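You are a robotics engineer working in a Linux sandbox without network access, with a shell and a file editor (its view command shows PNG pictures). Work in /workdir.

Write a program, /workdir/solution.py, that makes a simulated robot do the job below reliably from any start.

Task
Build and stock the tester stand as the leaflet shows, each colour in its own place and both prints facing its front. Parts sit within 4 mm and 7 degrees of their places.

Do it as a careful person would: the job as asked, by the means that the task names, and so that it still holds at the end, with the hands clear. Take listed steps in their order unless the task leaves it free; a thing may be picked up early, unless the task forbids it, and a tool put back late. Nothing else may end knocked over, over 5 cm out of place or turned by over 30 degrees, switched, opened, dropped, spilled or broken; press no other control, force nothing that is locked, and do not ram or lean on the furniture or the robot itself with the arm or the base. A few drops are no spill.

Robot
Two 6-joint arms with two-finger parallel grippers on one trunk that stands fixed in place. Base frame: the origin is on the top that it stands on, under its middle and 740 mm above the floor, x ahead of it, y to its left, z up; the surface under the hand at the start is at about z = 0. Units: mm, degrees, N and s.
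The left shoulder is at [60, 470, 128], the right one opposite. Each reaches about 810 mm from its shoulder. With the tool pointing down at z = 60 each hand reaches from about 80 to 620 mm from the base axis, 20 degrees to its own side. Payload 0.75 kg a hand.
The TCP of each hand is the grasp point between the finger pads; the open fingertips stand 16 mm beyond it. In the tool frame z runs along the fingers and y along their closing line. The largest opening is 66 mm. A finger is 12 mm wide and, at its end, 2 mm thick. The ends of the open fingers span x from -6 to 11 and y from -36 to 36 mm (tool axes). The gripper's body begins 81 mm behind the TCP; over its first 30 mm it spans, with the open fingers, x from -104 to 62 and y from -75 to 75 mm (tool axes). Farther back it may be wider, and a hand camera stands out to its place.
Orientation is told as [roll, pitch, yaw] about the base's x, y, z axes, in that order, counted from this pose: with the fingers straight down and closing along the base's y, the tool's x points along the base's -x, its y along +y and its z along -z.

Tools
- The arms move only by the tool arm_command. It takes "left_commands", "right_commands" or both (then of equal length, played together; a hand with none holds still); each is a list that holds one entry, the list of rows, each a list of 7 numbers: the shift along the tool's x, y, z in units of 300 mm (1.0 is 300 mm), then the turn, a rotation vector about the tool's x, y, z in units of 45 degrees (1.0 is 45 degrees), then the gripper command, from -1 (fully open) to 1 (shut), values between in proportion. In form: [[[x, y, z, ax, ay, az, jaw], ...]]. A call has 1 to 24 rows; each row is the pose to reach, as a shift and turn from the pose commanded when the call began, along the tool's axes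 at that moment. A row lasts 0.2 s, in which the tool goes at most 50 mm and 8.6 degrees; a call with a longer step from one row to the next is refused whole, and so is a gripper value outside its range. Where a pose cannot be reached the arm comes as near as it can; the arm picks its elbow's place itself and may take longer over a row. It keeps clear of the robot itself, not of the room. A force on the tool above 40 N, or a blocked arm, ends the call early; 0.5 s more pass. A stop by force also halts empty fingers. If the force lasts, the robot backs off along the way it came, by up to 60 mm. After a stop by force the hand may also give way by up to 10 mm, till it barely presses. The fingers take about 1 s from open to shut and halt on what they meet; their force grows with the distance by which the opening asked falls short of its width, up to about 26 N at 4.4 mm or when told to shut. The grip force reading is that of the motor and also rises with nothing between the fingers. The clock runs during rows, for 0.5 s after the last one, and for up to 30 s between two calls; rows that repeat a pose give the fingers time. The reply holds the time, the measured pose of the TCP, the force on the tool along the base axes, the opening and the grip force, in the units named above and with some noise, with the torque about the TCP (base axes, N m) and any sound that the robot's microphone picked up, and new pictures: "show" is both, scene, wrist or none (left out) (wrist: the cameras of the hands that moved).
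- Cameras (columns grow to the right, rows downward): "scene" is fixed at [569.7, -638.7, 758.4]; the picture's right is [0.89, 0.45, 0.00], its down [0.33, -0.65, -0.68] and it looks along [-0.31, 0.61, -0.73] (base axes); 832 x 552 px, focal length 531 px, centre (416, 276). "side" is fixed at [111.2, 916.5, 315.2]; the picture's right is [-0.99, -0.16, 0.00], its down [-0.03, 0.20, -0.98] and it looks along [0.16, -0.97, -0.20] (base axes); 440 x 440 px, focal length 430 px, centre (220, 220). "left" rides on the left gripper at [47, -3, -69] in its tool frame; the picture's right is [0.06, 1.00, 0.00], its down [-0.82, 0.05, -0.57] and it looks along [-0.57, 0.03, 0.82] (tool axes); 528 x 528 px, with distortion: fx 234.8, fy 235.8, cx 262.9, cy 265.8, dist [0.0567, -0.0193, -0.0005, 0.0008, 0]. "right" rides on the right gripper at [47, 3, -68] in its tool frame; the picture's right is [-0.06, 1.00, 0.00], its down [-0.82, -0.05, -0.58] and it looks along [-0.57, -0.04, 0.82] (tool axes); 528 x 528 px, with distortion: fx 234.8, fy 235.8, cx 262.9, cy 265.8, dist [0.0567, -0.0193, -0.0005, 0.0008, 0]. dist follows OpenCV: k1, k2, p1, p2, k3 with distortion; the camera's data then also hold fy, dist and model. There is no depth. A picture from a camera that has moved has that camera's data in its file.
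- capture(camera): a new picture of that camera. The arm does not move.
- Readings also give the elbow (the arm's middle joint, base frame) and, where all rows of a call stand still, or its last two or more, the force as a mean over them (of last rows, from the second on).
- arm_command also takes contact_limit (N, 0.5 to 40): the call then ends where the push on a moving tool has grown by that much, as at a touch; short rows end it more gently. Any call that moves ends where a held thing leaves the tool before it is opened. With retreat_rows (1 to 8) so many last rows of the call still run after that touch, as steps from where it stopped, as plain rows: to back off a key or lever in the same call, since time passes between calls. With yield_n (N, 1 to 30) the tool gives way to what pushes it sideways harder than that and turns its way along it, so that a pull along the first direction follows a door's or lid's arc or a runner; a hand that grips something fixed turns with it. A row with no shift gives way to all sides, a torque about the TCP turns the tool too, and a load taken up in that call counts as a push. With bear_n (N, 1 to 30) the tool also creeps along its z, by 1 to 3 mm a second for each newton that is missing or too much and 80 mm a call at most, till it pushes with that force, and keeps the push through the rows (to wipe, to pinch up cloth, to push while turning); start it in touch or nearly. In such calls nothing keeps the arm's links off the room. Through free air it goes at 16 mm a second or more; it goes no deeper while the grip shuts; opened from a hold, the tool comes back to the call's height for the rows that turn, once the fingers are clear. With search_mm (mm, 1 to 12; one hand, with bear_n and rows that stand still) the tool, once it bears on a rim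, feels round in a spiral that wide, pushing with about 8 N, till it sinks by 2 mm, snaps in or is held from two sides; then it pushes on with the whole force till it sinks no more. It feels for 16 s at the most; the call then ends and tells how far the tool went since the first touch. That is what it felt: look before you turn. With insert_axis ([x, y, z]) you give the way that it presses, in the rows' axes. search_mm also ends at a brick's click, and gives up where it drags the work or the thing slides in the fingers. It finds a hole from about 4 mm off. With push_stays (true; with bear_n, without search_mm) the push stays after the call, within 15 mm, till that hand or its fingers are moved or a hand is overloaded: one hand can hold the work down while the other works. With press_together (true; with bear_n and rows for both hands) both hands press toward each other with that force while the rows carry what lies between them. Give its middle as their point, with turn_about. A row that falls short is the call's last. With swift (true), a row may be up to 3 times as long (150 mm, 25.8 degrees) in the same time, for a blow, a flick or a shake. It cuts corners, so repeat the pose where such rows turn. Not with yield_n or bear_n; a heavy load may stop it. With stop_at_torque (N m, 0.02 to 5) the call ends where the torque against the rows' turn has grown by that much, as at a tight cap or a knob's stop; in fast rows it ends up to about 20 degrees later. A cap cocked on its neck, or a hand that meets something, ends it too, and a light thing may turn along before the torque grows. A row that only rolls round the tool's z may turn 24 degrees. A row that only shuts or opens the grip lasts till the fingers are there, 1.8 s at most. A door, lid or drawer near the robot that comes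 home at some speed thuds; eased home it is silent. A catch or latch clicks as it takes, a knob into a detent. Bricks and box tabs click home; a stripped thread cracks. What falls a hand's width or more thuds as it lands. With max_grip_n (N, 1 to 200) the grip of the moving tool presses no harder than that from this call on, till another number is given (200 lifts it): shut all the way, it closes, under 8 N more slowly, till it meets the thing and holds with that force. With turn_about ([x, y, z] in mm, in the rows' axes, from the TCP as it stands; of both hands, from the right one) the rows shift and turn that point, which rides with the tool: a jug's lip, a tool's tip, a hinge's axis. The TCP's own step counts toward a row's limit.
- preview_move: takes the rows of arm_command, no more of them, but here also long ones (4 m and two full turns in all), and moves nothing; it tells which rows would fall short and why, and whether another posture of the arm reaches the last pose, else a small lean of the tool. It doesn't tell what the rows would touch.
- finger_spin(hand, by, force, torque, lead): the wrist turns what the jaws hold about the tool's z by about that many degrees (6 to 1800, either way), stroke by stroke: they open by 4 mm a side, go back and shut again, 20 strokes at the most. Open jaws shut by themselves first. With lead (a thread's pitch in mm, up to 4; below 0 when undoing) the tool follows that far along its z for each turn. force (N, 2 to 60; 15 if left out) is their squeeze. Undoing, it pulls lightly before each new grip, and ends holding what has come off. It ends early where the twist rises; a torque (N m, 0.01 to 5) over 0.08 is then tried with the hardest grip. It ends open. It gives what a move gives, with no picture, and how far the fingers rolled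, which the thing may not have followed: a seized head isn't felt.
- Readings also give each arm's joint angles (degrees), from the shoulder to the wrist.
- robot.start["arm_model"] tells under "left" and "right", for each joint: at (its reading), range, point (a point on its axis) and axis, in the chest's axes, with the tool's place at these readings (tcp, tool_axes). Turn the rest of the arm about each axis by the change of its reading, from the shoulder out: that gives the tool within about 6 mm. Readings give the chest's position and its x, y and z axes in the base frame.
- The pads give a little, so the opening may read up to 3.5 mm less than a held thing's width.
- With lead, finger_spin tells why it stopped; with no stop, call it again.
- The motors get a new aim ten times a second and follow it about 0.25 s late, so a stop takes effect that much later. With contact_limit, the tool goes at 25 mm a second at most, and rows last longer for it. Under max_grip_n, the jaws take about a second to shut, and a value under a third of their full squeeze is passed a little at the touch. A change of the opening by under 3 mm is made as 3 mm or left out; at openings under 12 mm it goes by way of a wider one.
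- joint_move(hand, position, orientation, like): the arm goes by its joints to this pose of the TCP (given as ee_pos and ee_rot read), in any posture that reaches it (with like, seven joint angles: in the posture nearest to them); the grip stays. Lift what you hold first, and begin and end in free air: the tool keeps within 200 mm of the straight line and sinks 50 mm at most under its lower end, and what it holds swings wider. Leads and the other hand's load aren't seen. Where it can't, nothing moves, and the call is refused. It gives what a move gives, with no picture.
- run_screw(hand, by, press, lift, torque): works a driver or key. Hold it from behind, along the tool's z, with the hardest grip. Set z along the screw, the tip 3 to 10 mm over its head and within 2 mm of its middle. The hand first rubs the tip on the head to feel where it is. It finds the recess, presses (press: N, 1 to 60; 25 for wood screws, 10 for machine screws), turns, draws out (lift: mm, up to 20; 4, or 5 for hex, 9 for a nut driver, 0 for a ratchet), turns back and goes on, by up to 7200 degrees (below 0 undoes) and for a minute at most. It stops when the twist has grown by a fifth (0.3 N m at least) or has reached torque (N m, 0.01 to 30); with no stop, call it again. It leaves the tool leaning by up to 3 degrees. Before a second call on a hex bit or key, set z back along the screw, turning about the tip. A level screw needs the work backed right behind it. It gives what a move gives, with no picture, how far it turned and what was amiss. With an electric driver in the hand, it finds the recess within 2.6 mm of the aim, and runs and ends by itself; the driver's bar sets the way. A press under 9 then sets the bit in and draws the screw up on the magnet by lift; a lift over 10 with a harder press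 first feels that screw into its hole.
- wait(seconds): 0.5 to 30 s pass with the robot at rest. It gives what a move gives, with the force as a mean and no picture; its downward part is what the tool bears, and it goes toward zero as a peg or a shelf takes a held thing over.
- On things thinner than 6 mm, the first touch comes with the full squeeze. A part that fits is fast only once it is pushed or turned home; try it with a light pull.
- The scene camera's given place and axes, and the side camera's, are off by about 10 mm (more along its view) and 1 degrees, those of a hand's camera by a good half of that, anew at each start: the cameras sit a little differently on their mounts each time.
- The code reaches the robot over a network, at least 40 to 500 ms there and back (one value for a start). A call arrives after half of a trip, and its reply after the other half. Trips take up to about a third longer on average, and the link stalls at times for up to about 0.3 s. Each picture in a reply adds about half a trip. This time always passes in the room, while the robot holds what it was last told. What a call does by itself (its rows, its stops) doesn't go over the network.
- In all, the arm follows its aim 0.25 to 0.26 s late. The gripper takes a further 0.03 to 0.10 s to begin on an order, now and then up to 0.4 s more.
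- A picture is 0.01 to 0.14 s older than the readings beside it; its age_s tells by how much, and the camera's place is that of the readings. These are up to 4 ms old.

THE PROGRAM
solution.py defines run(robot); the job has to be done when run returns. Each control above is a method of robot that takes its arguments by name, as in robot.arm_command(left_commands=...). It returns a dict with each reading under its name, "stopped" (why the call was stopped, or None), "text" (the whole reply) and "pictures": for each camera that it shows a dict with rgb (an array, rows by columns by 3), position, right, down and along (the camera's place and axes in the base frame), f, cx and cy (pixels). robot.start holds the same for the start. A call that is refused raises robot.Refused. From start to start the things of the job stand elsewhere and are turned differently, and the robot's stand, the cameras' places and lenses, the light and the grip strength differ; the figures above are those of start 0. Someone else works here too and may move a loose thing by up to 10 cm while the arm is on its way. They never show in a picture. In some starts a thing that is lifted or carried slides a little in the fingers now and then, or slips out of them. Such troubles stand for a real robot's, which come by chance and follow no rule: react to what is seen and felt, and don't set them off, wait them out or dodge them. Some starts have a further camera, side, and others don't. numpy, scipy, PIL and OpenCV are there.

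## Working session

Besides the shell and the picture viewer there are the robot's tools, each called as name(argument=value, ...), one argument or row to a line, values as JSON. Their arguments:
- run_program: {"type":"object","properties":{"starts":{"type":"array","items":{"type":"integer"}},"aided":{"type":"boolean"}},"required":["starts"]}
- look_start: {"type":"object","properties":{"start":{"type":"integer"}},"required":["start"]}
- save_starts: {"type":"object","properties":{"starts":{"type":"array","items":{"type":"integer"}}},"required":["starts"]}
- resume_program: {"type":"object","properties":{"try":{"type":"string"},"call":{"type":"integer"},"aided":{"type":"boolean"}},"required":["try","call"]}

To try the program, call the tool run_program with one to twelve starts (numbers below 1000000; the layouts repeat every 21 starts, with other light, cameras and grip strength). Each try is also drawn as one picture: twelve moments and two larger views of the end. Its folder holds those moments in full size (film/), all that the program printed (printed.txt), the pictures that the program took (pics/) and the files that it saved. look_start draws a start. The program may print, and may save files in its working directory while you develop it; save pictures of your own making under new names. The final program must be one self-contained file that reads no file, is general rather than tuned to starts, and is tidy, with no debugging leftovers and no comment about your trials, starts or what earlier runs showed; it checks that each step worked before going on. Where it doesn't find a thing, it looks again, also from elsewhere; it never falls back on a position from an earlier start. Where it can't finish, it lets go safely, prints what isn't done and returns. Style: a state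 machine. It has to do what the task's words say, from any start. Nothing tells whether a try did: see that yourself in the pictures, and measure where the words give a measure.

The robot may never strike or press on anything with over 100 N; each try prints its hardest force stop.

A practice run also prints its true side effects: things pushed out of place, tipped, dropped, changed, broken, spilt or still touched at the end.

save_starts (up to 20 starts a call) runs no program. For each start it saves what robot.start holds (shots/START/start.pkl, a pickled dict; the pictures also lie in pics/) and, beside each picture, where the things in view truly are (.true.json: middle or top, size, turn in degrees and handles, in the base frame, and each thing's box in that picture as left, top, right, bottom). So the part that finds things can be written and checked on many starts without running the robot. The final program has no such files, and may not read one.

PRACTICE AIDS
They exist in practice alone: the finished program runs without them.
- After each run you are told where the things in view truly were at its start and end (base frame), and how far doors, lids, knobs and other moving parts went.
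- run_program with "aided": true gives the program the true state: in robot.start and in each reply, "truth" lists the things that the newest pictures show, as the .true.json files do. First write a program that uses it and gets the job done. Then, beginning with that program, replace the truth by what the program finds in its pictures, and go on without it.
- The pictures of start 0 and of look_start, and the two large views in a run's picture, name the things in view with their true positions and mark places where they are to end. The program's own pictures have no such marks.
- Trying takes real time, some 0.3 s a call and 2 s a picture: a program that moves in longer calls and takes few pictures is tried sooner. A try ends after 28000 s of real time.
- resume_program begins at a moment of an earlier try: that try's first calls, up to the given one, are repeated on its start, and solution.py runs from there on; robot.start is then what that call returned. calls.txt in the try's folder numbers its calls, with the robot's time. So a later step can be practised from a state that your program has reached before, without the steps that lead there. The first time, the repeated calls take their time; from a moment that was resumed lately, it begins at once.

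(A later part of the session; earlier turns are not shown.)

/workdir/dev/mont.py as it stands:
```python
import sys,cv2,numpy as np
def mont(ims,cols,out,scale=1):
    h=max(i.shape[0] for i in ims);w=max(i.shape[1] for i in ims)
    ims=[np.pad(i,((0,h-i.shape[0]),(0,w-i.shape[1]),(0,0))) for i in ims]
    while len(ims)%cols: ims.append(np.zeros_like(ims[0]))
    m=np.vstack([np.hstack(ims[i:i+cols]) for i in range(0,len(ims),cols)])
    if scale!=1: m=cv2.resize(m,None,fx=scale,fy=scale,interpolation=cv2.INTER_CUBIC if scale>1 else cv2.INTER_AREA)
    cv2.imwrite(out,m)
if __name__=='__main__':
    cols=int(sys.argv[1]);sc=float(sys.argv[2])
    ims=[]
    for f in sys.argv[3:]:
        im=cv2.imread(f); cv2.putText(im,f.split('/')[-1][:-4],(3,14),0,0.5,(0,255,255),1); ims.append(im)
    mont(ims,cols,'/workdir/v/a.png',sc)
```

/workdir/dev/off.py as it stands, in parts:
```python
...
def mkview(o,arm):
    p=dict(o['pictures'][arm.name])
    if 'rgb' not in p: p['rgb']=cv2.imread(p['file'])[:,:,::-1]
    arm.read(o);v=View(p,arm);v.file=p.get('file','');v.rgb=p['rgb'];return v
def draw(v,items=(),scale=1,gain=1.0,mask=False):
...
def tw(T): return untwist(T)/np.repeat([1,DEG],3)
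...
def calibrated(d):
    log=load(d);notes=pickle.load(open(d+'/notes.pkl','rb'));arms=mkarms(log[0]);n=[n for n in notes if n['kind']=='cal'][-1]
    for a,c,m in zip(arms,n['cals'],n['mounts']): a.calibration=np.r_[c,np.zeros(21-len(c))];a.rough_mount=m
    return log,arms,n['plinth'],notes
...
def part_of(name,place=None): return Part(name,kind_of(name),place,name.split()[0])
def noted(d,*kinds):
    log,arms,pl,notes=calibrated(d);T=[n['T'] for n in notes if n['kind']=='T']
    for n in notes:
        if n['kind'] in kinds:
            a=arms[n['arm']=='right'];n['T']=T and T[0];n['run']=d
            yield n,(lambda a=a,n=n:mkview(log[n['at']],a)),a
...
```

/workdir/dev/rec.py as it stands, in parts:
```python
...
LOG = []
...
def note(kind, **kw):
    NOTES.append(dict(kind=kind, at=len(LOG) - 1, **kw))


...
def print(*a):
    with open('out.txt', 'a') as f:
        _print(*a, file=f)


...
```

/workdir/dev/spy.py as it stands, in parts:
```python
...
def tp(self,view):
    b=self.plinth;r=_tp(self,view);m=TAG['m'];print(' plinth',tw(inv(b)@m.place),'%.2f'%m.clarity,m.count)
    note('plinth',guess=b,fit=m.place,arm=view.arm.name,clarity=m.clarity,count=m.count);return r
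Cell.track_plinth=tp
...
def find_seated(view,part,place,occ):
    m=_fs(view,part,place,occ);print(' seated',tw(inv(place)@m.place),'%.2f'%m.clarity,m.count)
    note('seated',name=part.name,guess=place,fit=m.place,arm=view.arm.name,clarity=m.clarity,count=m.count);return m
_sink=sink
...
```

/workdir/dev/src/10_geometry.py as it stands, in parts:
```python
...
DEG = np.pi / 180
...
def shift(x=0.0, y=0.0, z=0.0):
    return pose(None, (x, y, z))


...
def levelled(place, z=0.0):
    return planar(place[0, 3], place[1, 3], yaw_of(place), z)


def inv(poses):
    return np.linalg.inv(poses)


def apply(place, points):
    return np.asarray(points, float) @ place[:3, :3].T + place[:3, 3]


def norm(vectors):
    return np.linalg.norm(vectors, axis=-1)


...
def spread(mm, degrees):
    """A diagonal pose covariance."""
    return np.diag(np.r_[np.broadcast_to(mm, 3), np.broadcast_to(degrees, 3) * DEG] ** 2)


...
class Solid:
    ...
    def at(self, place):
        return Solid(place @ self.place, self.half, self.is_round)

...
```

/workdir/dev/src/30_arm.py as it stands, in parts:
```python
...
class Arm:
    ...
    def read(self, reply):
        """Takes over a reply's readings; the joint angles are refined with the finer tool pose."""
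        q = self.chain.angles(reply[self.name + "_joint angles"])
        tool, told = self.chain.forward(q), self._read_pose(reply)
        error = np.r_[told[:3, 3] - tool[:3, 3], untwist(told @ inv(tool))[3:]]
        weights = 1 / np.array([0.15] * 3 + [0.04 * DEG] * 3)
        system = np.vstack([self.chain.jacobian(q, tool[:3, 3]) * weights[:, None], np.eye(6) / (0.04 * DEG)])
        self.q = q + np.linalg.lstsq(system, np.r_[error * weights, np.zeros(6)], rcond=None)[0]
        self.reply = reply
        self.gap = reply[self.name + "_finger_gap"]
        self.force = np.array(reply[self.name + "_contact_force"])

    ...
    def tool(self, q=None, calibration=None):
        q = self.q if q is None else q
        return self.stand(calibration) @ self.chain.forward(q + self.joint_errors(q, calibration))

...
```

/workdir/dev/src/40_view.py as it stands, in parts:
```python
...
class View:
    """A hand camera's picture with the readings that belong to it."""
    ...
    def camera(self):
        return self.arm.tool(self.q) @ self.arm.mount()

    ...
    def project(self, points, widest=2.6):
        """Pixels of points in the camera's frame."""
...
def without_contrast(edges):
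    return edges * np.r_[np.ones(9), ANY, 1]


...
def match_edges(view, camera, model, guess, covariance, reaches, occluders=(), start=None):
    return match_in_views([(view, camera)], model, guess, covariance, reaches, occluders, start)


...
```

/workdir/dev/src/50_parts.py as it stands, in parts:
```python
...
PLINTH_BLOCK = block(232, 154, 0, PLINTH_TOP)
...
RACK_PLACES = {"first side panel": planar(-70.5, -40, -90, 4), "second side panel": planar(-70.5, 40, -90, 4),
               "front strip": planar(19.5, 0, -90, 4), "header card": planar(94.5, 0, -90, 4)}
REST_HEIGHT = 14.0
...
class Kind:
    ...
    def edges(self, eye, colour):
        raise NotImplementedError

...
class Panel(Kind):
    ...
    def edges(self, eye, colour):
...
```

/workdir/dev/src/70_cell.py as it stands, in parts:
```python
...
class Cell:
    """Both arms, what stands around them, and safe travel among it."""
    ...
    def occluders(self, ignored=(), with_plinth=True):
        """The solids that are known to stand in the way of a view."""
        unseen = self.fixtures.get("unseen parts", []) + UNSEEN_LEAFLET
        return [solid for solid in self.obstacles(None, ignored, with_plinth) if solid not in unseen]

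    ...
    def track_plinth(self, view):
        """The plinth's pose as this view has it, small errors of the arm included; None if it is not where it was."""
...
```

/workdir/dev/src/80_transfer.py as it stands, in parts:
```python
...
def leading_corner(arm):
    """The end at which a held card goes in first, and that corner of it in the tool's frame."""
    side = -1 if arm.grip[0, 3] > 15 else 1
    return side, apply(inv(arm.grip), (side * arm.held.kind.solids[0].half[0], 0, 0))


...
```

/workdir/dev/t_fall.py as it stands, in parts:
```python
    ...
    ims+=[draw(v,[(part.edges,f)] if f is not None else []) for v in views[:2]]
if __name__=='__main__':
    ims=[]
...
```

View /workdir/v/a.png

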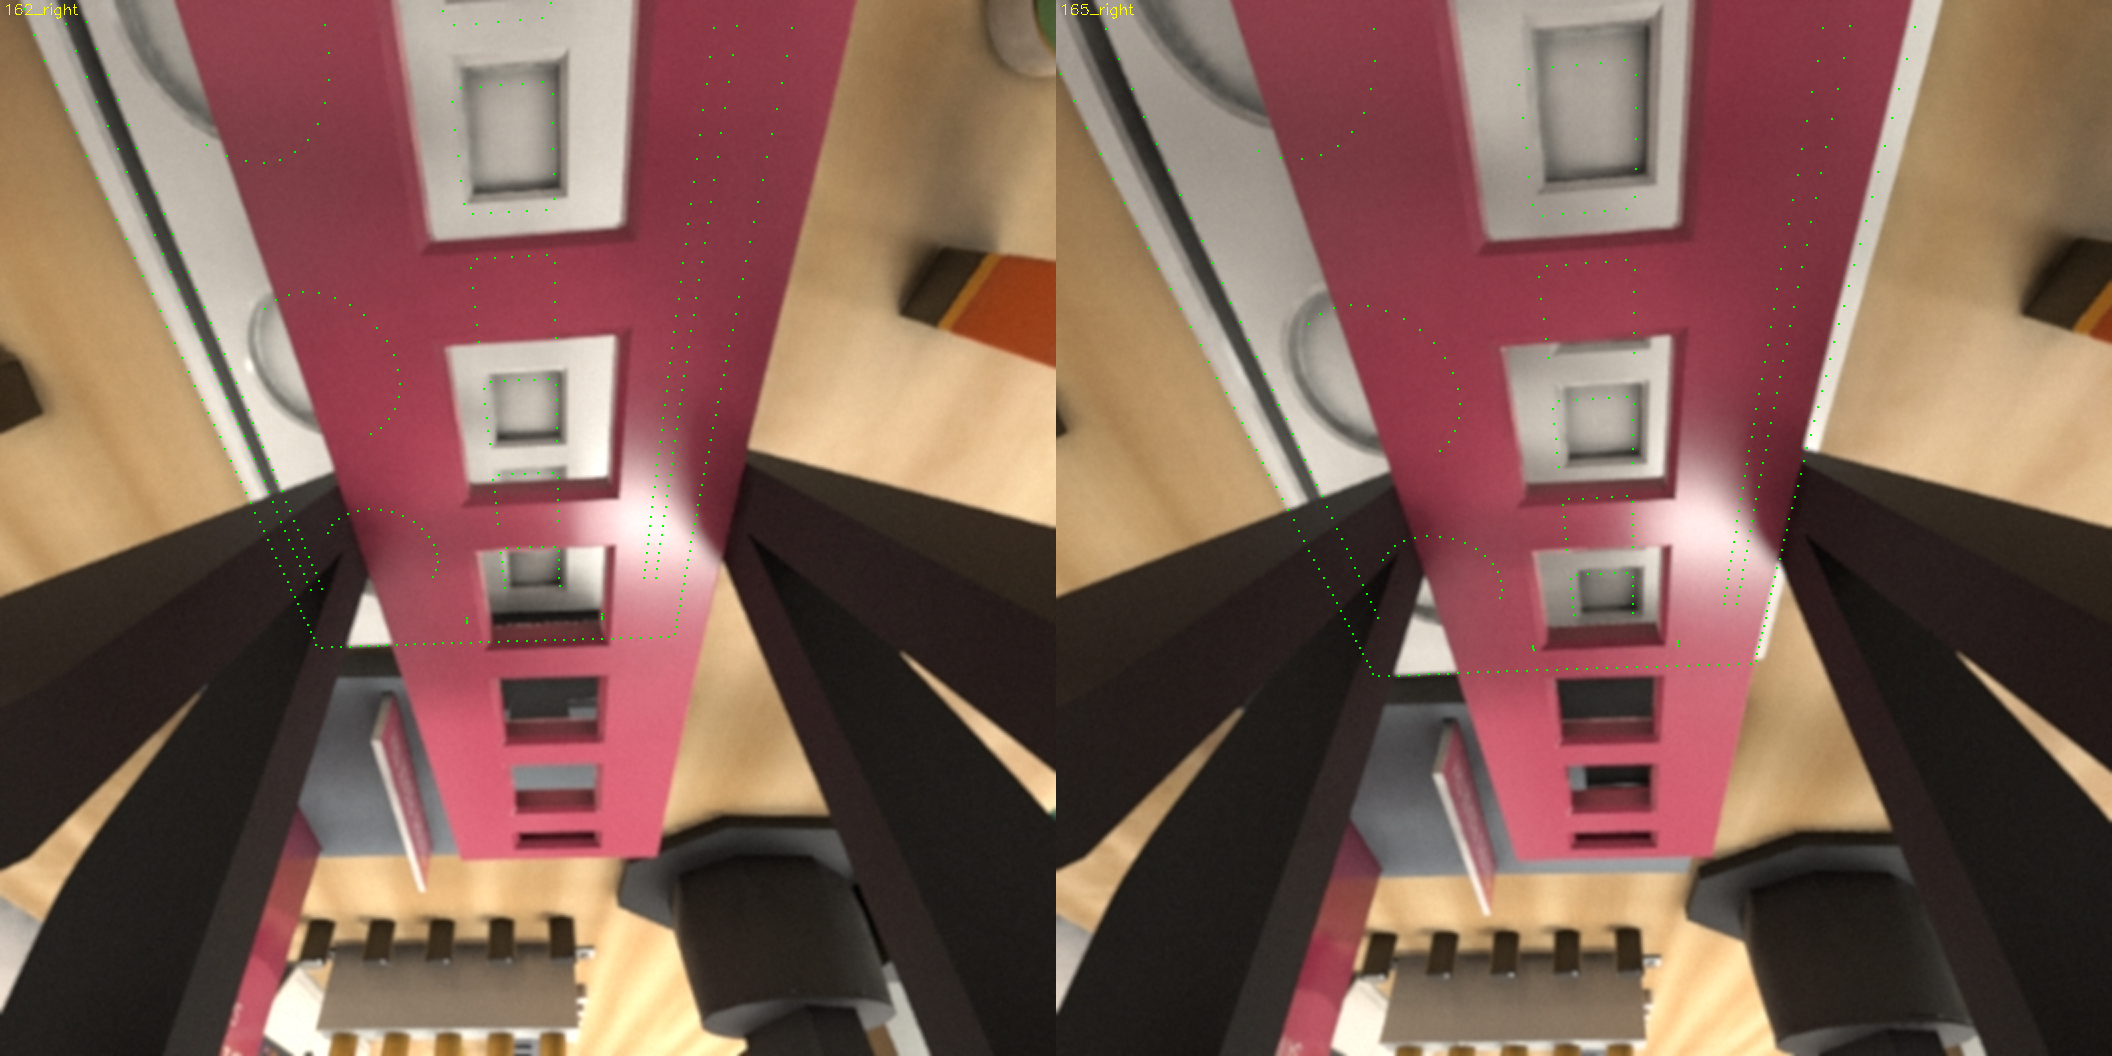

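```bash
cd /workdir && cat > dev/t_a.py <<'EOF'
exec(open('/workdir/dev/off.py').read())
ims=[]
for d in ('runs/024_start106','runs/024_start110'):
    ns=[(n,mk,a) for n,mk,a in noted(d,'seated') if n['name']=='header card']
    for n,mk,a in ns[:4]:
        v=mk();print(d,n['at'],n['arm'],n['count'],round(n['clarity'],2),tw(inv(n['guess'])@n['fit']),apply(inv(n['guess']),v.camera[:3,3]))
        ims.append(draw(v,[(part_of(n['name']).edges,n['fit'])],scale=1))
while len(ims)%3: ims.append(0*ims[0])
cv2.imwrite('v/a.png',np.vstack([np.hstack(ims[i:i+3]) for i in range(0,len(ims),3)]))
EOF
python3 dev/t_a.py
```

```text
runs/024_start106 448 left 92 0.35 [ 0.46 -0.35  2.7   1.09  1.78 -1.48] [ 59.62 198.   228.73]
runs/024_start106 451 left 93 0.48 [ 0.3  -0.03  3.05 -0.04 -0.34  3.8 ] [-114.01 -110.92  281.76]
runs/024_start106 489 left 94 0.47 [ 0.26 -0.28  1.95  0.56  0.15  0.06] [-42.44 136.7  174.55]
runs/024_start110 518 left 94 0.49 [ 0.35  0.18  4.05 -0.92 -1.02  4.51] [ -91.13 -165.1   313.87]
runs/024_start110 520 left 92 0.84 [ 1.71  0.06 15.53  0.58  6.08  0.32] [-188.57   -4.06  315.17]
```

View /workdir/v/a.png

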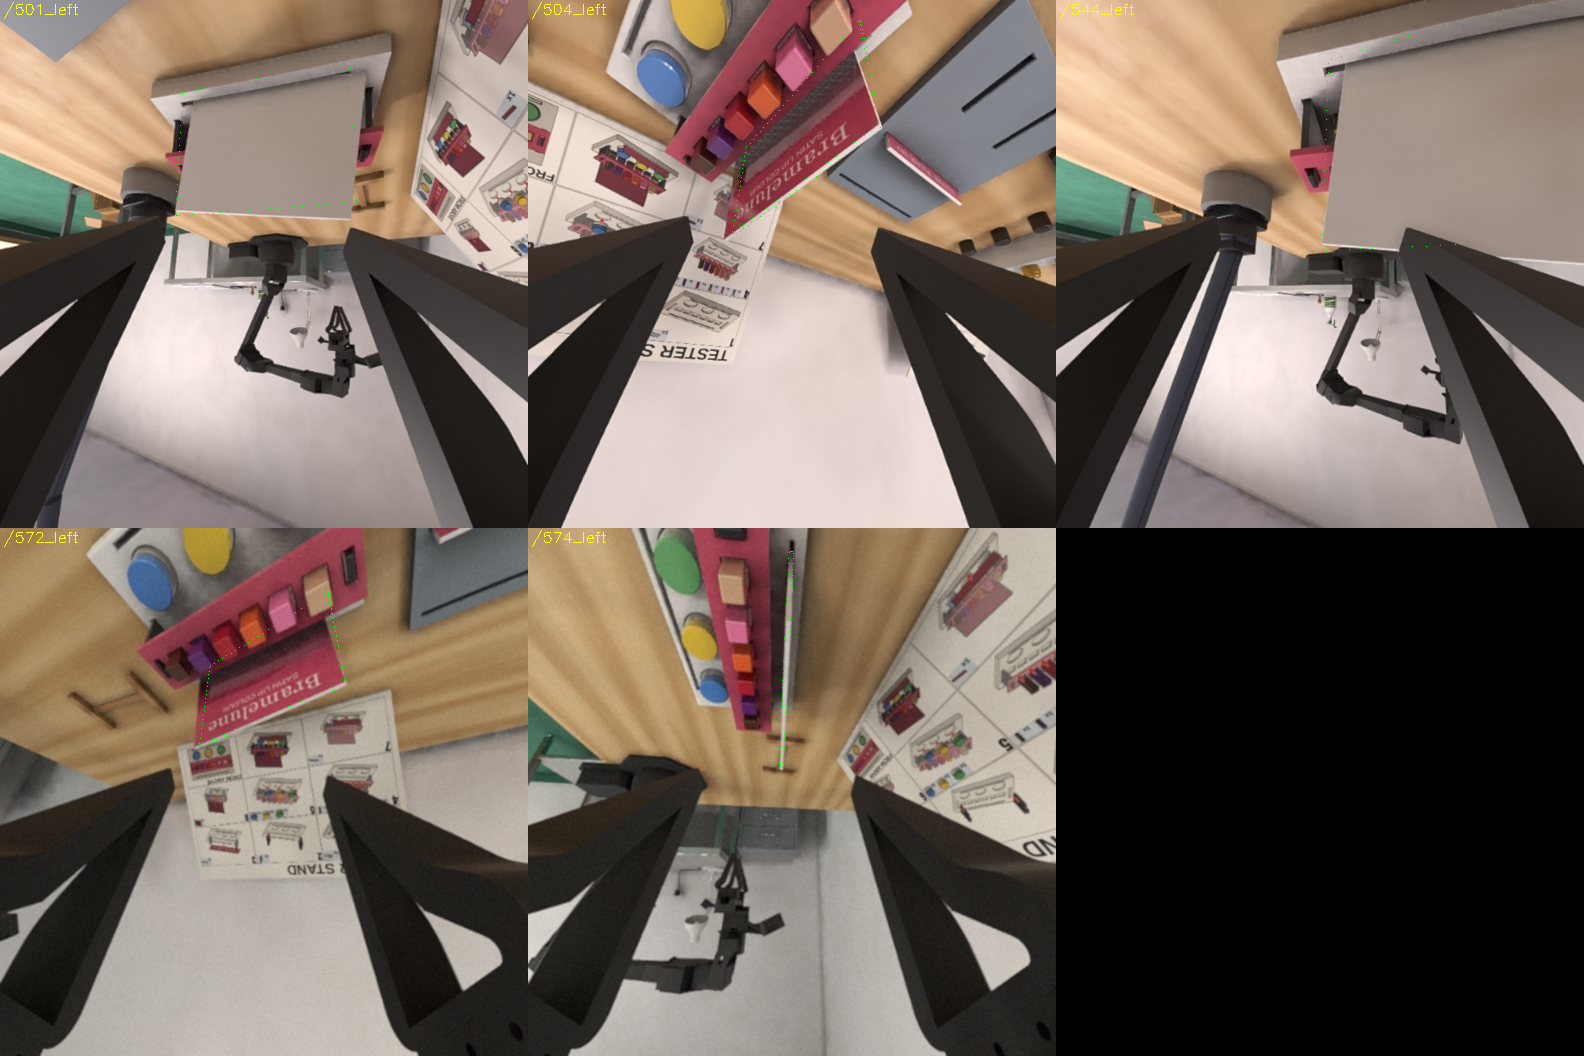

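```bash
cd /workdir && ls runs | tr '\n' ' ' | cut -c1-1500; echo; cat > dev/t_card.py <<'EOF'
exec(open('/workdir/dev/off.py').read())
import os
def cases(name):
    out=[]
    for d in sorted(glob.glob('runs/0[12]*_start*')):
        if int(d[5:8])<18 or not os.path.exists(d+'/notes.pkl'): continue
        try: log,arms,pl,notes=calibrated(d)
        except Exception as e: continue
        for i,n in enumerate(notes):
            if n['kind']=='seated' and n['name']==name:
                a=arms[n['arm']=='right'];o=log[n['at']]
                tr=[t for t in o.get('truth',[]) if t['name']==name]
                p=[m for m in notes[:i] if m['kind']=='plinth'][-1]
                out.append(dict(run=d,at=n['at'],tag=o['tag'],view=mkview(o,a),guess=n['guess'],old=n['fit'],oldc=n['clarity'],z=tr[0]['centre'][2] if tr else None,plinth=p['fit']))
    return out
if __name__=='__main__':
    for name in('header card','front strip'):
        cs=cases(name);print(name,len(cs))
        for c in cs:
            c['view'].table;c['view'].arm=types.SimpleNamespace();
        for c in cs[:0]: pass
        print([(c['run'][5:].replace('_start',':'),c['z'],round(c['oldc'],2)) for c in cs if c['z'] not in (74,30) ][:80])
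EOF
python3 dev/t_card.py | cut -c1-3000
```

```text
003_start13 004_start13 005_start13 005_start17 006_start34 007_start13 008_start13 009_start17 010_start17 011_start0 011_start1 011_start11 011_start14 011_start15 011_start4 011_start5 011_start8 012_start4 013_start12 013_start4 014_start12 014_start13 014_start4 015_start12 015_start13 015_start4 016_start13 017_start1 017_start12 017_start17 017_start4 018_start2 018_start3 018_start6 019_start10 019_start14 019_start16 019_start18 019_start19 019_start23 019_start7 019_start9 020_start21 020_start22 020_start26 020_start28 020_start29 020_start30 020_start32 020_start33 020_start36 020_start37 020_start38 020_start41 021_start43 021_start44 021_start45 021_start46 022_start43 022_start44 022_start45 022_start46 023_start43 023_start44 023_start45 023_start46 024_start100 024_start101 024_start102 024_start103 024_start104 024_start105 024_start106 024_start107 024_start108 024_start109 024_start110 024_start111 
Traceback (most recent call last):
  File "/workdir/dev/t_card.py", line 18, in <module>
    cs=cases(name);print(name,len(cs))
  File "/workdir/dev/t_card.py", line 14, in cases
    out.append(dict(run=d,at=n['at'],tag=o['tag'],view=mkview(o,a),guess=n['guess'],old=n['fit'],oldc=n['clarity'],z=tr[0]['centre'][2] if tr else None,plinth=p['fit']))
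                                                       ~~~~~~^^^^^
  File "<string>", line 17, in mkview
KeyError: 'right'
```

```bash
cd /workdir && python3 - <<'EOF'
exec(open('dev/ed.py').read())
s=open('dev/spy.py').read()
s+='''_vi=View.__init__
def vi(self,*a): _vi(self,*a);self.at=len(LOG)-1
View.__init__=vi
'''
s=s.replace("note('seated',name=part.name,","note('seated',view=view.at,name=part.name,").replace("note('plinth',guess=b","note('plinth',view=view.at,guess=b")
open('dev/spy.py','w').write(s)
s=open('dev/t_card.py').read()
s=s.replace("o=log[n['at']]\n","o=log[n.get('view',n['at'])]\n                if a.name not in o['pictures'] or ('view' not in n and not o['tag'].startswith('verify')): continue\n")
s=s.replace("""        for c in cs:
            c['view'].table;c['view'].arm=types.SimpleNamespace();
        for c in cs[:0]: pass
""","")
s=s.replace("for c in cs if c['z'] not in (74,30) ][:80])","for c in cs])")
open('dev/t_card.py','w').write(s)
EOF
cat dev/ed.py; python3 dev/t_card.py | cut -c1-3000
```

```text
def sub(f,a,b):
    f='/workdir/dev/src/'+f if '/' not in f else f
    s=open(f).read(); assert a in s,(f,a); open(f,'w').write(s.replace(a,b,1))
def cut(f,a,b,new):
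    f='/workdir/dev/src/'+f if '/' not in f else f
    s=open(f).read(); i=s.index(a); j=s.index(b,i) if b else len(s); open(f,'w').write(s[:i]+new+s[j:])
header card 33
[('018:3', 74.0, np.float64(0.54)), ('018:6', 74.0, np.float64(0.8)), ('019:10', 74.0, np.float64(0.6)), ('019:14', 74.0, np.float64(0.79)), ('019:16', 82.0, np.float64(0.19)), ('019:16', 82.0, np.float64(0.34)), ('019:16', 82.0, np.float64(0.4)), ('019:18', 74.0, np.float64(0.65)), ('019:19', 74.0, np.float64(0.43)), ('019:23', 74.0, np.float64(0.58)), ('019:9', 82.0, np.float64(0.33)), ('019:9', 82.0, np.float64(0.43)), ('020:21', 74.0, np.float64(0.61)), ('020:26', 74.0, np.float64(0.75)), ('020:30', 74.0, np.float64(0.74)), ('020:32', 74.0, np.float64(0.74)), ('020:33', 74.0, np.float64(0.75)), ('020:36', 74.0, np.float64(0.53)), ('020:37', 74.0, np.float64(0.7)), ('020:38', 74.0, np.float64(0.78)), ('024:100', None, np.float64(0.63)), ('024:101', None, np.float64(0.74)), ('024:102', None, np.float64(0.81)), ('024:104', None, np.float64(0.74)), ('024:105', None, np.float64(0.57)), ('024:106', None, np.float64(0.35)), ('024:106', None, np.float64(0.48)), ('024:107', None, np.float64(0.63)), ('024:108', None, np.float64(0.68)), ('024:109', None, np.float64(0.61)), ('024:110', None, np.float64(0.49)), ('024:110', None, np.float64(0.84)), ('024:111', None, np.float64(0.73))]
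front strip 44
[('018:3', 30.0, np.float64(0.47)), ('018:6', 30.0, np.float64(0.83)), ('019:10', 30.0, np.float64(0.87)), ('019:10', 30.0, np.float64(0.59)), ('019:14', 30.0, np.float64(0.56)), ('019:18', 30.0, np.float64(0.67)), ('019:18', 30.0, np.float64(0.79)), ('019:19', 30.0, np.float64(0.62)), ('019:19', 30.0, np.float64(0.34)), ('019:19', 30.0, np.float64(0.75)), ('019:23', 30.0, np.float64(0.64)), ('019:23', 30.0, np.float64(0.78)), ('019:23', 30.0, np.float64(0.49)), ('019:9', 30.0, np.float64(0.73)), ('020:21', 30.0, np.float64(0.58)), ('020:26', 30.0, np.float64(0.79)), ('020:26', 30.0, np.float64(0.83)), ('020:30', 30.0, np.float64(0.67)), ('020:32', 30.0, np.float64(0.7)), ('020:32', 30.0, np.float64(0.81)), ('020:33', 30.0, np.float64(0.66)), ('020:36', 30.0, np.float64(0.72)), ('020:37', 30.0, np.float64(0.78)), ('020:37', 30.0, np.float64(0.77)), ('020:38', 30.0, np.float64(0.79)), ('020:38', 30.0, np.float64(0.78)), ('024:100', None, np.float64(0.73)), ('024:100', None, np.float64(0.73)), ('024:101', None, np.float64(0.58)), ('024:102', None, np.float64(0.59)), ('024:104', None, np.float64(0.72)), ('024:104', None, np.float64(0.7)), ('024:104', None, np.float64(0.75)), ('024:104', None, np.float64(0.69)), ('024:104', None, np.float64(0.71)), ('024:104', None, np.float64(0.73)), ('024:105', None, np.float64(0.5)), ('024:106', None, np.float64(0.63)), ('024:107', None, np.float64(0.7)), ('024:107', None, np.float64(0.6)), ('024:108', None, np.float64(0.71)), ('024:109', None, np.float64(0.51)), ('024:111', None, np.float64(0.77)), ('024:111', None, np.float64(0.64))]
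```

```bash
cd /workdir && cat > dev/t_a.py <<'EOF'
exec(open('/workdir/dev/t_card.py').read().split("if __name__")[0])
cs=cases('front strip')[::2][:12]+cases('header card')[::3][:12]
ims=[]
for c in cs:
    v=c['view'];ctr=v.project(apply(inv(v.camera)@c['guess'],np.array([[0,0,20 if c['guess'][2,3]>9 else 70.]])))[0].astype(int)
    im=draw(v);x,y=np.clip(ctr-[150,120],0,[228,288]);im=im[y:y+240,x:x+300].copy();cv2.putText(im,c['run'][5:],(3,14),0,.5,(0,255,255));ims.append(im)
cv2.imwrite('v/a.png',np.vstack([np.hstack(ims[i:i+6]) for i in range(0,24,6)]) if len(ims)==24 else np.vstack([np.hstack((ims+[0*ims[0]]*5)[i:i+6]) for i in range(0,24,6)]))
EOF
python3 dev/t_a.py
```

```text
(no output)
```

View /workdir/v/a.png

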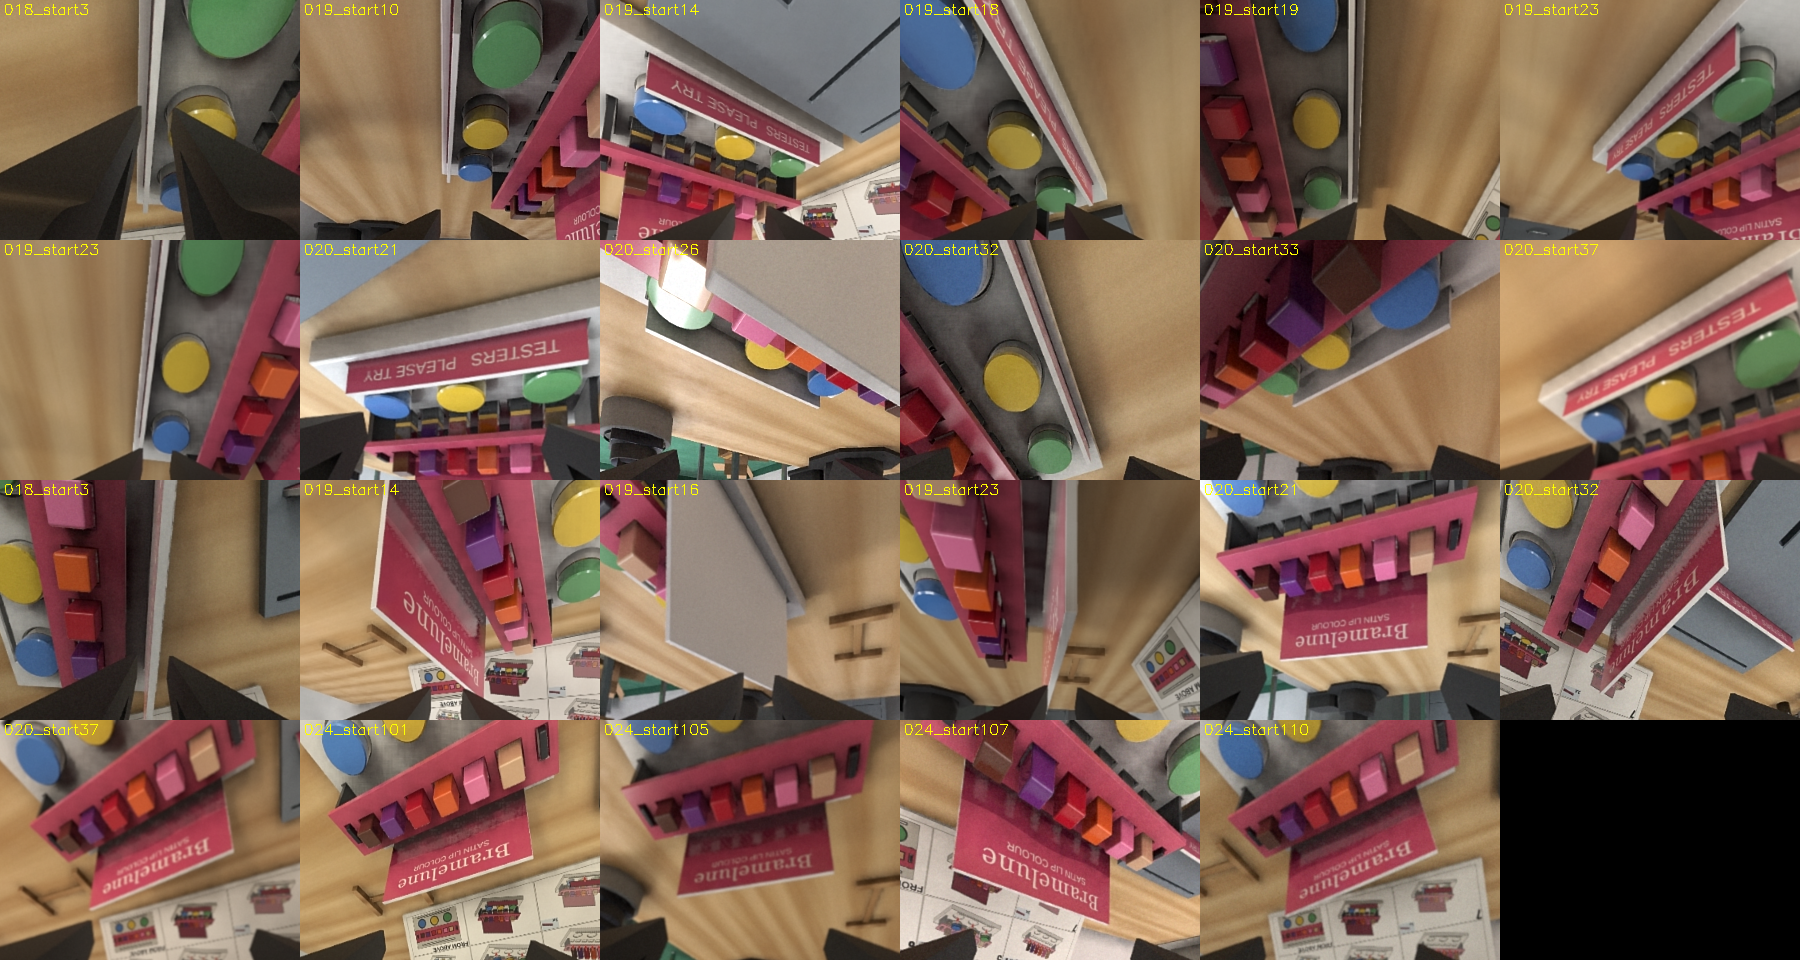

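```bash
cd /workdir && cat > dev/t_seat.py <<'EOF'
exec(open('/workdir/dev/off.py').read())
import os
ENDZ={('024_start106','header card'):82,('024_start110','header card'):82}
GOOD=dict(panel=40,deck=65,lipstick=54,pot=30,card=74,strip=30)
def cases(pick=lambda name:True,first=18):
    for d in sorted(glob.glob('runs/0[1-9]*_start*')):
        if int(d[5:8])<first or not os.path.exists(d+'/notes.pkl'): continue
        try: log,arms,pl,notes=calibrated(d)
        except Exception as e: continue
        sock={}
        for i,n in enumerate(notes):
            if n['kind']!='seated': continue
            a=arms[n['arm']=='right'];o=log[n.get('view',n['at'])];name=n['name']
            if a.name not in o['pictures'] or not o['tag'].startswith('verify'): continue
            p=[m for m in notes[:i] if m['kind']=='plinth'][-1];s=inv(p['fit'])@n['guess']
            members=[(part_of(k),v) for k,v in sock.items() if k!=name];sock[name]=s
            if not pick(name): continue
            tr=[t for t in o.get('truth',[]) if t['name'] in name]
            tr=min(tr,key=lambda t:norm(np.array(t['centre'][:2])-n['guess'][:2,3])) if tr else None
            good=GOOD[name.split()[-1]];z=tr['centre'][2] if tr else ENDZ.get((d[5:],name),good)
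            c=Cell.__new__(Cell);c.fixtures={};c.plinth=levelled(p['fit']);c.parts=[];c.arms=arms
            for q,v in members: q.socket=q.seat=v;q.place=c.plinth@v;c.parts.append(q)
            part=part_of(name,c.plinth@s);part.seat=s;c.parts.append(part)
            yield dict(run=d[5:].replace('_start',':'),view=mkview(o,a),cell=c,part=part,socket=s,dz=z-good,old=tw(inv(n['guess'])@n['fit']),oldc=n['clarity'])
EOF
cat > dev/t_a.py <<'EOF'
exec(open('/workdir/dev/t_seat.py').read())
import collections
R=collections.defaultdict(list)
for c in cases():
    cell,v,part=c['cell'],c['view'],c['part']
    pl=cell.track_plinth(v)
    if pl is None: continue
    place=pl@c['socket'];occ=cell.occluders((part,),with_plinth=False)
    occ2=occ+[PLINTH_BLOCK.at(pl@shift(z=-3))]
    cov=spread((0.8,0.8,0.8),(1.5,1.5,1.5)) if not isinstance(part.kind,Card) else spread((0.8,0.5,0.8),(1.5,0.4,0.3))
    out=[]
    for model in (part.edges,lambda e:without_contrast(part.edges(e))):
        m=match_edges(v,v.camera,model,place,cov,(3,2,2),occ2);out+=[m.clarity,m.count,tw(inv(place)@m.place)]
    eye=apply(inv(place),v.camera[:3,3])
    R[c['part'].name.split()[-1]].append((c['run'],c['dz'],c['oldc'],*out,eye))
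for k,rs in R.items():
    g=[r for r in rs if abs(r[1])<1.5]
    print(k,len(g),'old',np.percentile([r[2] for r in g],[2,10,50]),'tight',np.percentile([r[3] for r in g],[2,10,50]),'any',np.percentile([r[6] for r in g],[2,10,50]))
    print('   |miss| p95',np.percentile([abs(r[5]) for r in g],95,0))
    for r in rs:
        if abs(r[1])>=1.5: print('   BAD',r[0],r[1],'%.2f | %.2f %d'%r[2:5],r[5],'| %.2f'%r[6],r[8])
    if k in('card','strip'):
        for r in sorted(g,key=lambda r:r[-1][1]/norm(r[-1])): print('      %s %.2f: %.2f %.2f %.2f n=%d'%(r[0],r[-1][1]/norm(r[-1]),r[2],r[3],r[6],r[4]),end=';')
        print()
EOF
time python3 dev/t_a.py | sed 's/  */ /g' | cut -c1-2200
```

```text
panel 80 old [0.45 0.47 0.54] tight [0.57 0.59 0.69] any [0.59 0.61 0.71]
 |miss| p95 [0.65 0.66 0.77 0.62 0.84 1.02]
deck 33 old [0.62 0.66 0.73] tight [0.62 0.65 0.74] any [0.69 0.72 0.75]
 |miss| p95 [0.94 1.25 0.42 0.56 0.31 0.3 ]
lipstick 194 old [0.59 0.62 0.68] tight [0.56 0.62 0.69] any [0.56 0.63 0.71]
 |miss| p95 [1.32 1.49 1.29 1.42 1.41 1.2 ]
pot 88 old [0.51 0.56 0.69] tight [0.5 0.55 0.7 ] any [0.62 0.66 0.74]
 |miss| p95 [0.72 0.7 0.68 1.75 2.11 0.01]
card 24 old [0.48 0.55 0.69] tight [0.13 0.34 0.68] any [0.31 0.49 0.75]
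 |miss| p95 [0.9 0.19 0.58 1.99 0.33 0.36]
 BAD 019:16 8.0 0.19 | 0.21 52 [-0.07 0.1 -0.28 0.23 -0.07 0.16] | 0.29 [-0.1 0.13 -0.27 0.17 -0.13 0.13]
 BAD 019:16 8.0 0.34 | 0.19 54 [-0.19 -0.01 0.6 -0.39 0.02 0.01] | 0.26 [ 0.12 -0.02 0.08 0.57 0.11 -0. ]
 BAD 019:16 8.0 0.40 | 0.14 43 [-0.13 -0.13 0.02 0.61 0.03 -0.06] | 0.29 [-0.23 -0.22 -0.03 0.59 -0.08 -0.18]
 BAD 019:9 8.0 0.33 | 0.28 38 [ 0.67 -0.03 -0.22 0.59 0.12 0.57] | 0.42 [ 0.59 0.05 -0.01 0.59 -0.12 0.72]
 BAD 019:9 8.0 0.43 | 0.20 46 [ 0.34 -0.17 -0. 1.85 0.09 0.08] | 0.23 [ 0.2 -0.04 -0.11 1.47 0.07 0.03]
 BAD 024:106 8 0.35 | 0.13 64 [ 0.83 -0.12 0.22 1.36 0.42 0.08] | 0.20 [ 0.18 0.11 0.28 -1.14 0.4 -0.04]
 BAD 024:106 8 0.48 | 0.17 94 [ 0.46 -0.02 0.07 0.18 0.11 0.12] | 0.32 [ 0.29 0.03 0.03 -0.07 -0.01 0.17]
 BAD 024:110 8 0.49 | 0.21 91 [ 0.23 -0.05 0.24 -0.35 -0.05 -0.06] | 0.35 [ 0.32 -0.04 0.15 -0.09 0.13 -0.09]
 BAD 024:110 8 0.84 | 0.63 85 [-0.03 0.05 0.07 -0.22 -0.01 0.11] | 0.69 [ 0.31 0.18 0.62 -0.16 -0.01 0.1 ]
 020:21 -0.65: 0.61 0.69 0.71 n=77; 019:18 -0.58: 0.65 0.64 0.74 n=65; 024:107 -0.56: 0.63 0.62 0.72 n=87; 024:109 -0.53: 0.61 0.61 0.77 n=88; 024:102 -0.51: 0.81 0.82 0.88 n=80; 024:108 -0.50: 0.68 0.67 0.75 n=88; 024:105 -0.49: 0.57 0.57 0.47 n=80; 024:101 -0.46: 0.74 0.75 0.88 n=91; 020:38 -0.45: 0.78 0.78 0.55 n=91; 020:26 -0.45: 0.75 0.74 0.86 n=91; 024:100 -0.43: 0.63 0.63 0.82 n=91; 020:37 -0.43: 0.70 0.69 0.75 n=94; 024:111 -0.43: 0.73 0.71 0.80 n=91; 024:104 -0.42: 0.74 0.74 0.81 n=92; 019:14 -0.32: 0.79 0.79 0.90 n=70; 020:32 -0.28: 0.74 0.33 0.54 n=99; 019:23 -0.03: 0.58 0.21 0.27 n=43; 019:19 -0.03: 0.43 0.44 0.58 n=63; 018:3 -0.01: 0.54 0.06 0.36 n=64; 019:10 -0.00: 0.60 0.35 0.51 n=54; 018:6 0.00: 0.80 0.80 0.67 n=44; 020:30 0.66: 0.74 0.81 0.83 n=64; 020:36 0.66: 0.53 0.61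 0.74 n=64; 020:33 0.67: 0.75 0.81 0.82 n=64;
strip 44 old [0.45 0.53 0.71] tight [0.57 0.68 0.81] any [0.73 0.79 0.87]
 |miss| p95 [0.89 0.37 0.68 1.18 0.37 0.26]
 024:105 -0.71: 0.50 0.68 0.79 n=62; 020:21 -0.70: 0.58 0.79 0.83 n=62; 024:101 -0.66: 0.58 0.84 0.87 n=63; 019:10 -0.65: 0.59 0.85 0.87 n=63; 019:14 -0.65: 0.56 0.80 0.89 n=63; 024:102 -0.65: 0.59 0.86 0.89 n=63; 024:109 -0.59: 0.51 0.75 0.88 n=63; 024:104 -0.55: 0.72 0.83 0.85 n=62; 024:107 -0.55: 0.70 0.85 0.87 n=62; 024:104 -0.55: 0.69 0.84 0.84 n=62; 020:38 -0.50: 0.79 0.88 0.89 n=62; 020:26 -0.48: 0.79 0.86 0.88 n=62; 024:100 -0.47: 0.73 0.81 0.85 n=55; 019:23 -0.46: 0.78 0.83 0.86 n=62; 024:111 -0.46: 0.77 0.84 0.89 n=62; 020:37 -0.46: 0.78 0.80 0.80 n=62; 019:23 -0.42: 0.64 0.83 0.85 n=63; 024:107 -0.42: 0.60 0.84 0.86 n=63; 019:19 -0.40: 0.62 0.79 0.87 n=63; 019:18 -0.38: 0.67 0.85 0.87 n=63; 024:104 -0.32: 0.71 0.87 0.88 n=60; 024:104 -0.32: 0.70 0.86 0.87 n=61; 019:18 -0.28: 0.79 0.85 0.90 n=51; 024:108 -0.24: 0.71 0.83 0.91 n=60; 024:100 -0.24: 0.73 0.79 0.84 n=62; 020:37 -0.24: 0.77 0.80 0.81 n=62; 019:19 -0.23: 0.75 0.82 0.89 n=62; 020:38 -0.23: 0.78 0.83 0.87 n=61; 020:30 -0.19: 0.67 0.73 0.86 n=54; 019:9 -0.16: 0.73 0.76 0.83 n=35; 024:104 -0.12: 0.73 0.77 0.74 n=51; 024:104 -0.11: 0.75 0.71 0.78 n=51; 020:32 -0.11: 0.70 0.60 0.74 n=49; 019:23 -0.03: 0.49 0.62 0.91 n=46; 018:3 -0.02: 0.47 0.59 0.84 n=63; 019:10 -0.01: 0.87 0.69 0.88 n=63; 019:19 -0.00: 0.34 0.48 0.92 n=41; 018:6 0.01: 0.83 0.82 0.85 n=37; 024:111 0.49: 0.64 0.80 0.87 n=34; 020:33 0.55: 0.66 0.79 0.83 n=32; 020:36 0.56: 0.72 0.82 0.86 n=34; 024:106 0.57: 0.63 0.80 0.87 n=34; 020:26 0.65: 0.83 0.79 0.81 n=31; 020:32 0.68: 0.81 0.76 0.64 n=34;
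real	1m20.357s
user	1m18.327s
sys	0m0.757s
```

```bash
cd /workdir && cat > dev/t_a.py <<'EOF'
exec(open('/workdir/dev/off.py').read())
import os
for d in sorted(glob.glob('runs/02[04]_start*')):
    log,arms,pl,notes=calibrated(d)
    for n in notes:
        if n['kind']=='sink' and n['name']=='header card':
            a=arms[n['arm']=='right'];i=n['at']-n['n'];qs=[];P=[]
            a.grip=n['grip'];a.held=part_of(n['name']);side,corner=leading_corner(a)
            for o in log[i:i+2]:
                a.read(o);qs.append(a.q);P.append(apply(inv(n['goal'])@a.tool(),corner)-[side*85,0,0])
            print(d[5:].replace('_start',':'),a.name[0],'corner',P[0].round(1),P[1].round(1),'dq',(qs[1]-qs[0])/DEG,'q',(qs[0]/DEG).round()[[1,2,3,4]],'F',log[i+1][a.name+'_contact_force'][2]-log[i][a.name+'_contact_force'][2],n['n'])
EOF
python3 dev/t_a.py | sed 's/  */ /g' | cut -c1-220
```

```text
020:21 l corner [-5.7 1.9 22.3] [-6.4 1.5 15.1] dq [ 0.16 1. -0.21 -0.08 -0.1 -0.01] q [29. 61. 5. 84.] F 7.7 8
020:26 l corner [-4.1 -0.8 19.6] [-5.6 -1. 8.2] dq [ 0.07 1.02 -0.09 0. -0.03 0.01] q [41. 43. -9. 84.] F -4.3 5
020:30 l corner [-4.8 -2.1 23.2] [-5.5 1.4 9.8] dq [-0.01 1.98 0.03 -0. 0.02 0.12] q [ 3. 98. -4. 80.] F 0.0 5
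020:32 l corner [-3.4 -1.7 22.5] [-5.5 0.6 9.1] dq [-0.05 1.77 0.01 0.08 -0.01 0.08] q [ 7. 94. 1. 81.] F -0.49999999999999994 5
020:33 l corner [-4.3 -1.4 23.2] [-4.7 0.8 9.6] dq [ 0.02 1.79 -0.02 0.01 -0.11 0.21] q [12. 87. -6. 84.] F 3.8 5
020:36 l corner [-3.5 1. 22.8] [-6.3 -0.1 7.6] dq [-0.06 1.24 0.45 -0.08 -0.34 0.02] q [36. 50. -1. 99.] F -3.4 5
020:37 l corner [-3.7 0.6 21.4] [-5.8 -0.1 8.7] dq [-0.01 1.22 -0.1 0.07 0.07 -0.03] q [40. 40. -2. 95.] F -2.5 5
020:38 l corner [-2.7 0.9 21.5] [-6.3 -0.6 9.4] dq [ 0.02 0.83 0.59 0.11 -0.13 -0.02] q [41. 41. 6. 99.] F -2.9000000000000004 5
024:100 l corner [-3.9 0.4 21.9] [-7.1 -0.5 6.8] dq [-0.02 1.45 -0.13 0.14 0.21 -0.08] q [37. 47. -1. 90.] F 0.40000000000000036 5
024:101 l corner [-4. 0.8 21.7] [-4.3 0.7 11.8] dq [ 0.02 0.99 0. -0. -0.27 0.03] q [32. 58. 0. 83.] F 2.4 5
024:102 l corner [-3. 1.5 21.3] [-4.3 -0. 8. ] dq [ 0.04 1.43 -0.28 -0.1 0.11 0.08] q [ 42. 40. 6. 100.] F -4.6 5
024:104 l corner [-3.3 1.2 21.2] [-4.4 0.3 7.9] dq [ 0.01 1.51 -0.6 -0.01 0.29 0.09] q [ 41. 43. -10. 83.] F -0.30000000000000004 5
024:105 l corner [-6.2 1.1 21.7] [-5.8 -0.3 10.3] dq [-0.04 1.39 0. 0.17 -0.21 -0. ] q [29. 62. 6. 85.] F 3.1 9
024:106 l corner [-2.9 -1.1 23.4] [-5.9 -2.4 13.6] dq [-0.18 1.06 0.09 -0.26 -0.16 -0.11] q [18. 78. -2. 87.] F 5.4 12
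024:106 l corner [-3.9 -0.9 22.2] [-5.7 0.8 9.3] dq [ 0.03 1.49 0.01 -0.01 -0.03 0.01] q [19. 76. -3. 90.] F -1.6 6
024:107 l corner [-3.2 0.2 23.9] [-6.2 -1. 7.7] dq [ 0.15 1.38 0.39 -0.09 -0.2 -0.04] q [42. 39. 2. 98.] F -2.0 5
024:108 l corner [-2.7 0. 21.4] [-6.1 1.4 8.1] dq [-0.09 1.29 -0.04 0.09 0.28 0.03] q [ 41. 41. 1. 100.] F -4.4 5
024:109 l corner [ 2.8 -0.6 22.3] [5.9 0.6 8.5] dq [ 0.16 1.53 -0.03 -0.27 0.08 0.24] q [ 8. 93. 3. 72.] F -0.8 5
024:110 l corner [-3.3 1.1 23.2] [-4.8 3.4 11.1] dq [ 0.26 1.33 -0.51 -0.06 0.04 0.14] q [ 45. 35. -10. 89.] F 1.9 9
024:110 l corner [-3.7 0.1 20.6] [-6.3 -0.7 6.5] dq [ 0.01 0.55 1.23 0.08 -0.6 -0.14] q [52. 20. -8. 99.] F 0.19999999999999996 8
024:110 l corner [-14.7 -5.9 43.4] [-17.7 -8. 4.5] dq [-0.01 2.03 2.72 -0.01 -1.8 0.2 ] q [ 53. 13. -4. 108.] F 5.3999999999999995 5
024:111 l corner [-3.3 0.4 22.5] [-5. -0.2 9.7] dq [-0.01 1.12 -0.11 0.08 0.06 -0.03] q [ 43. 42. -13. 74.] F -1.1 9
```

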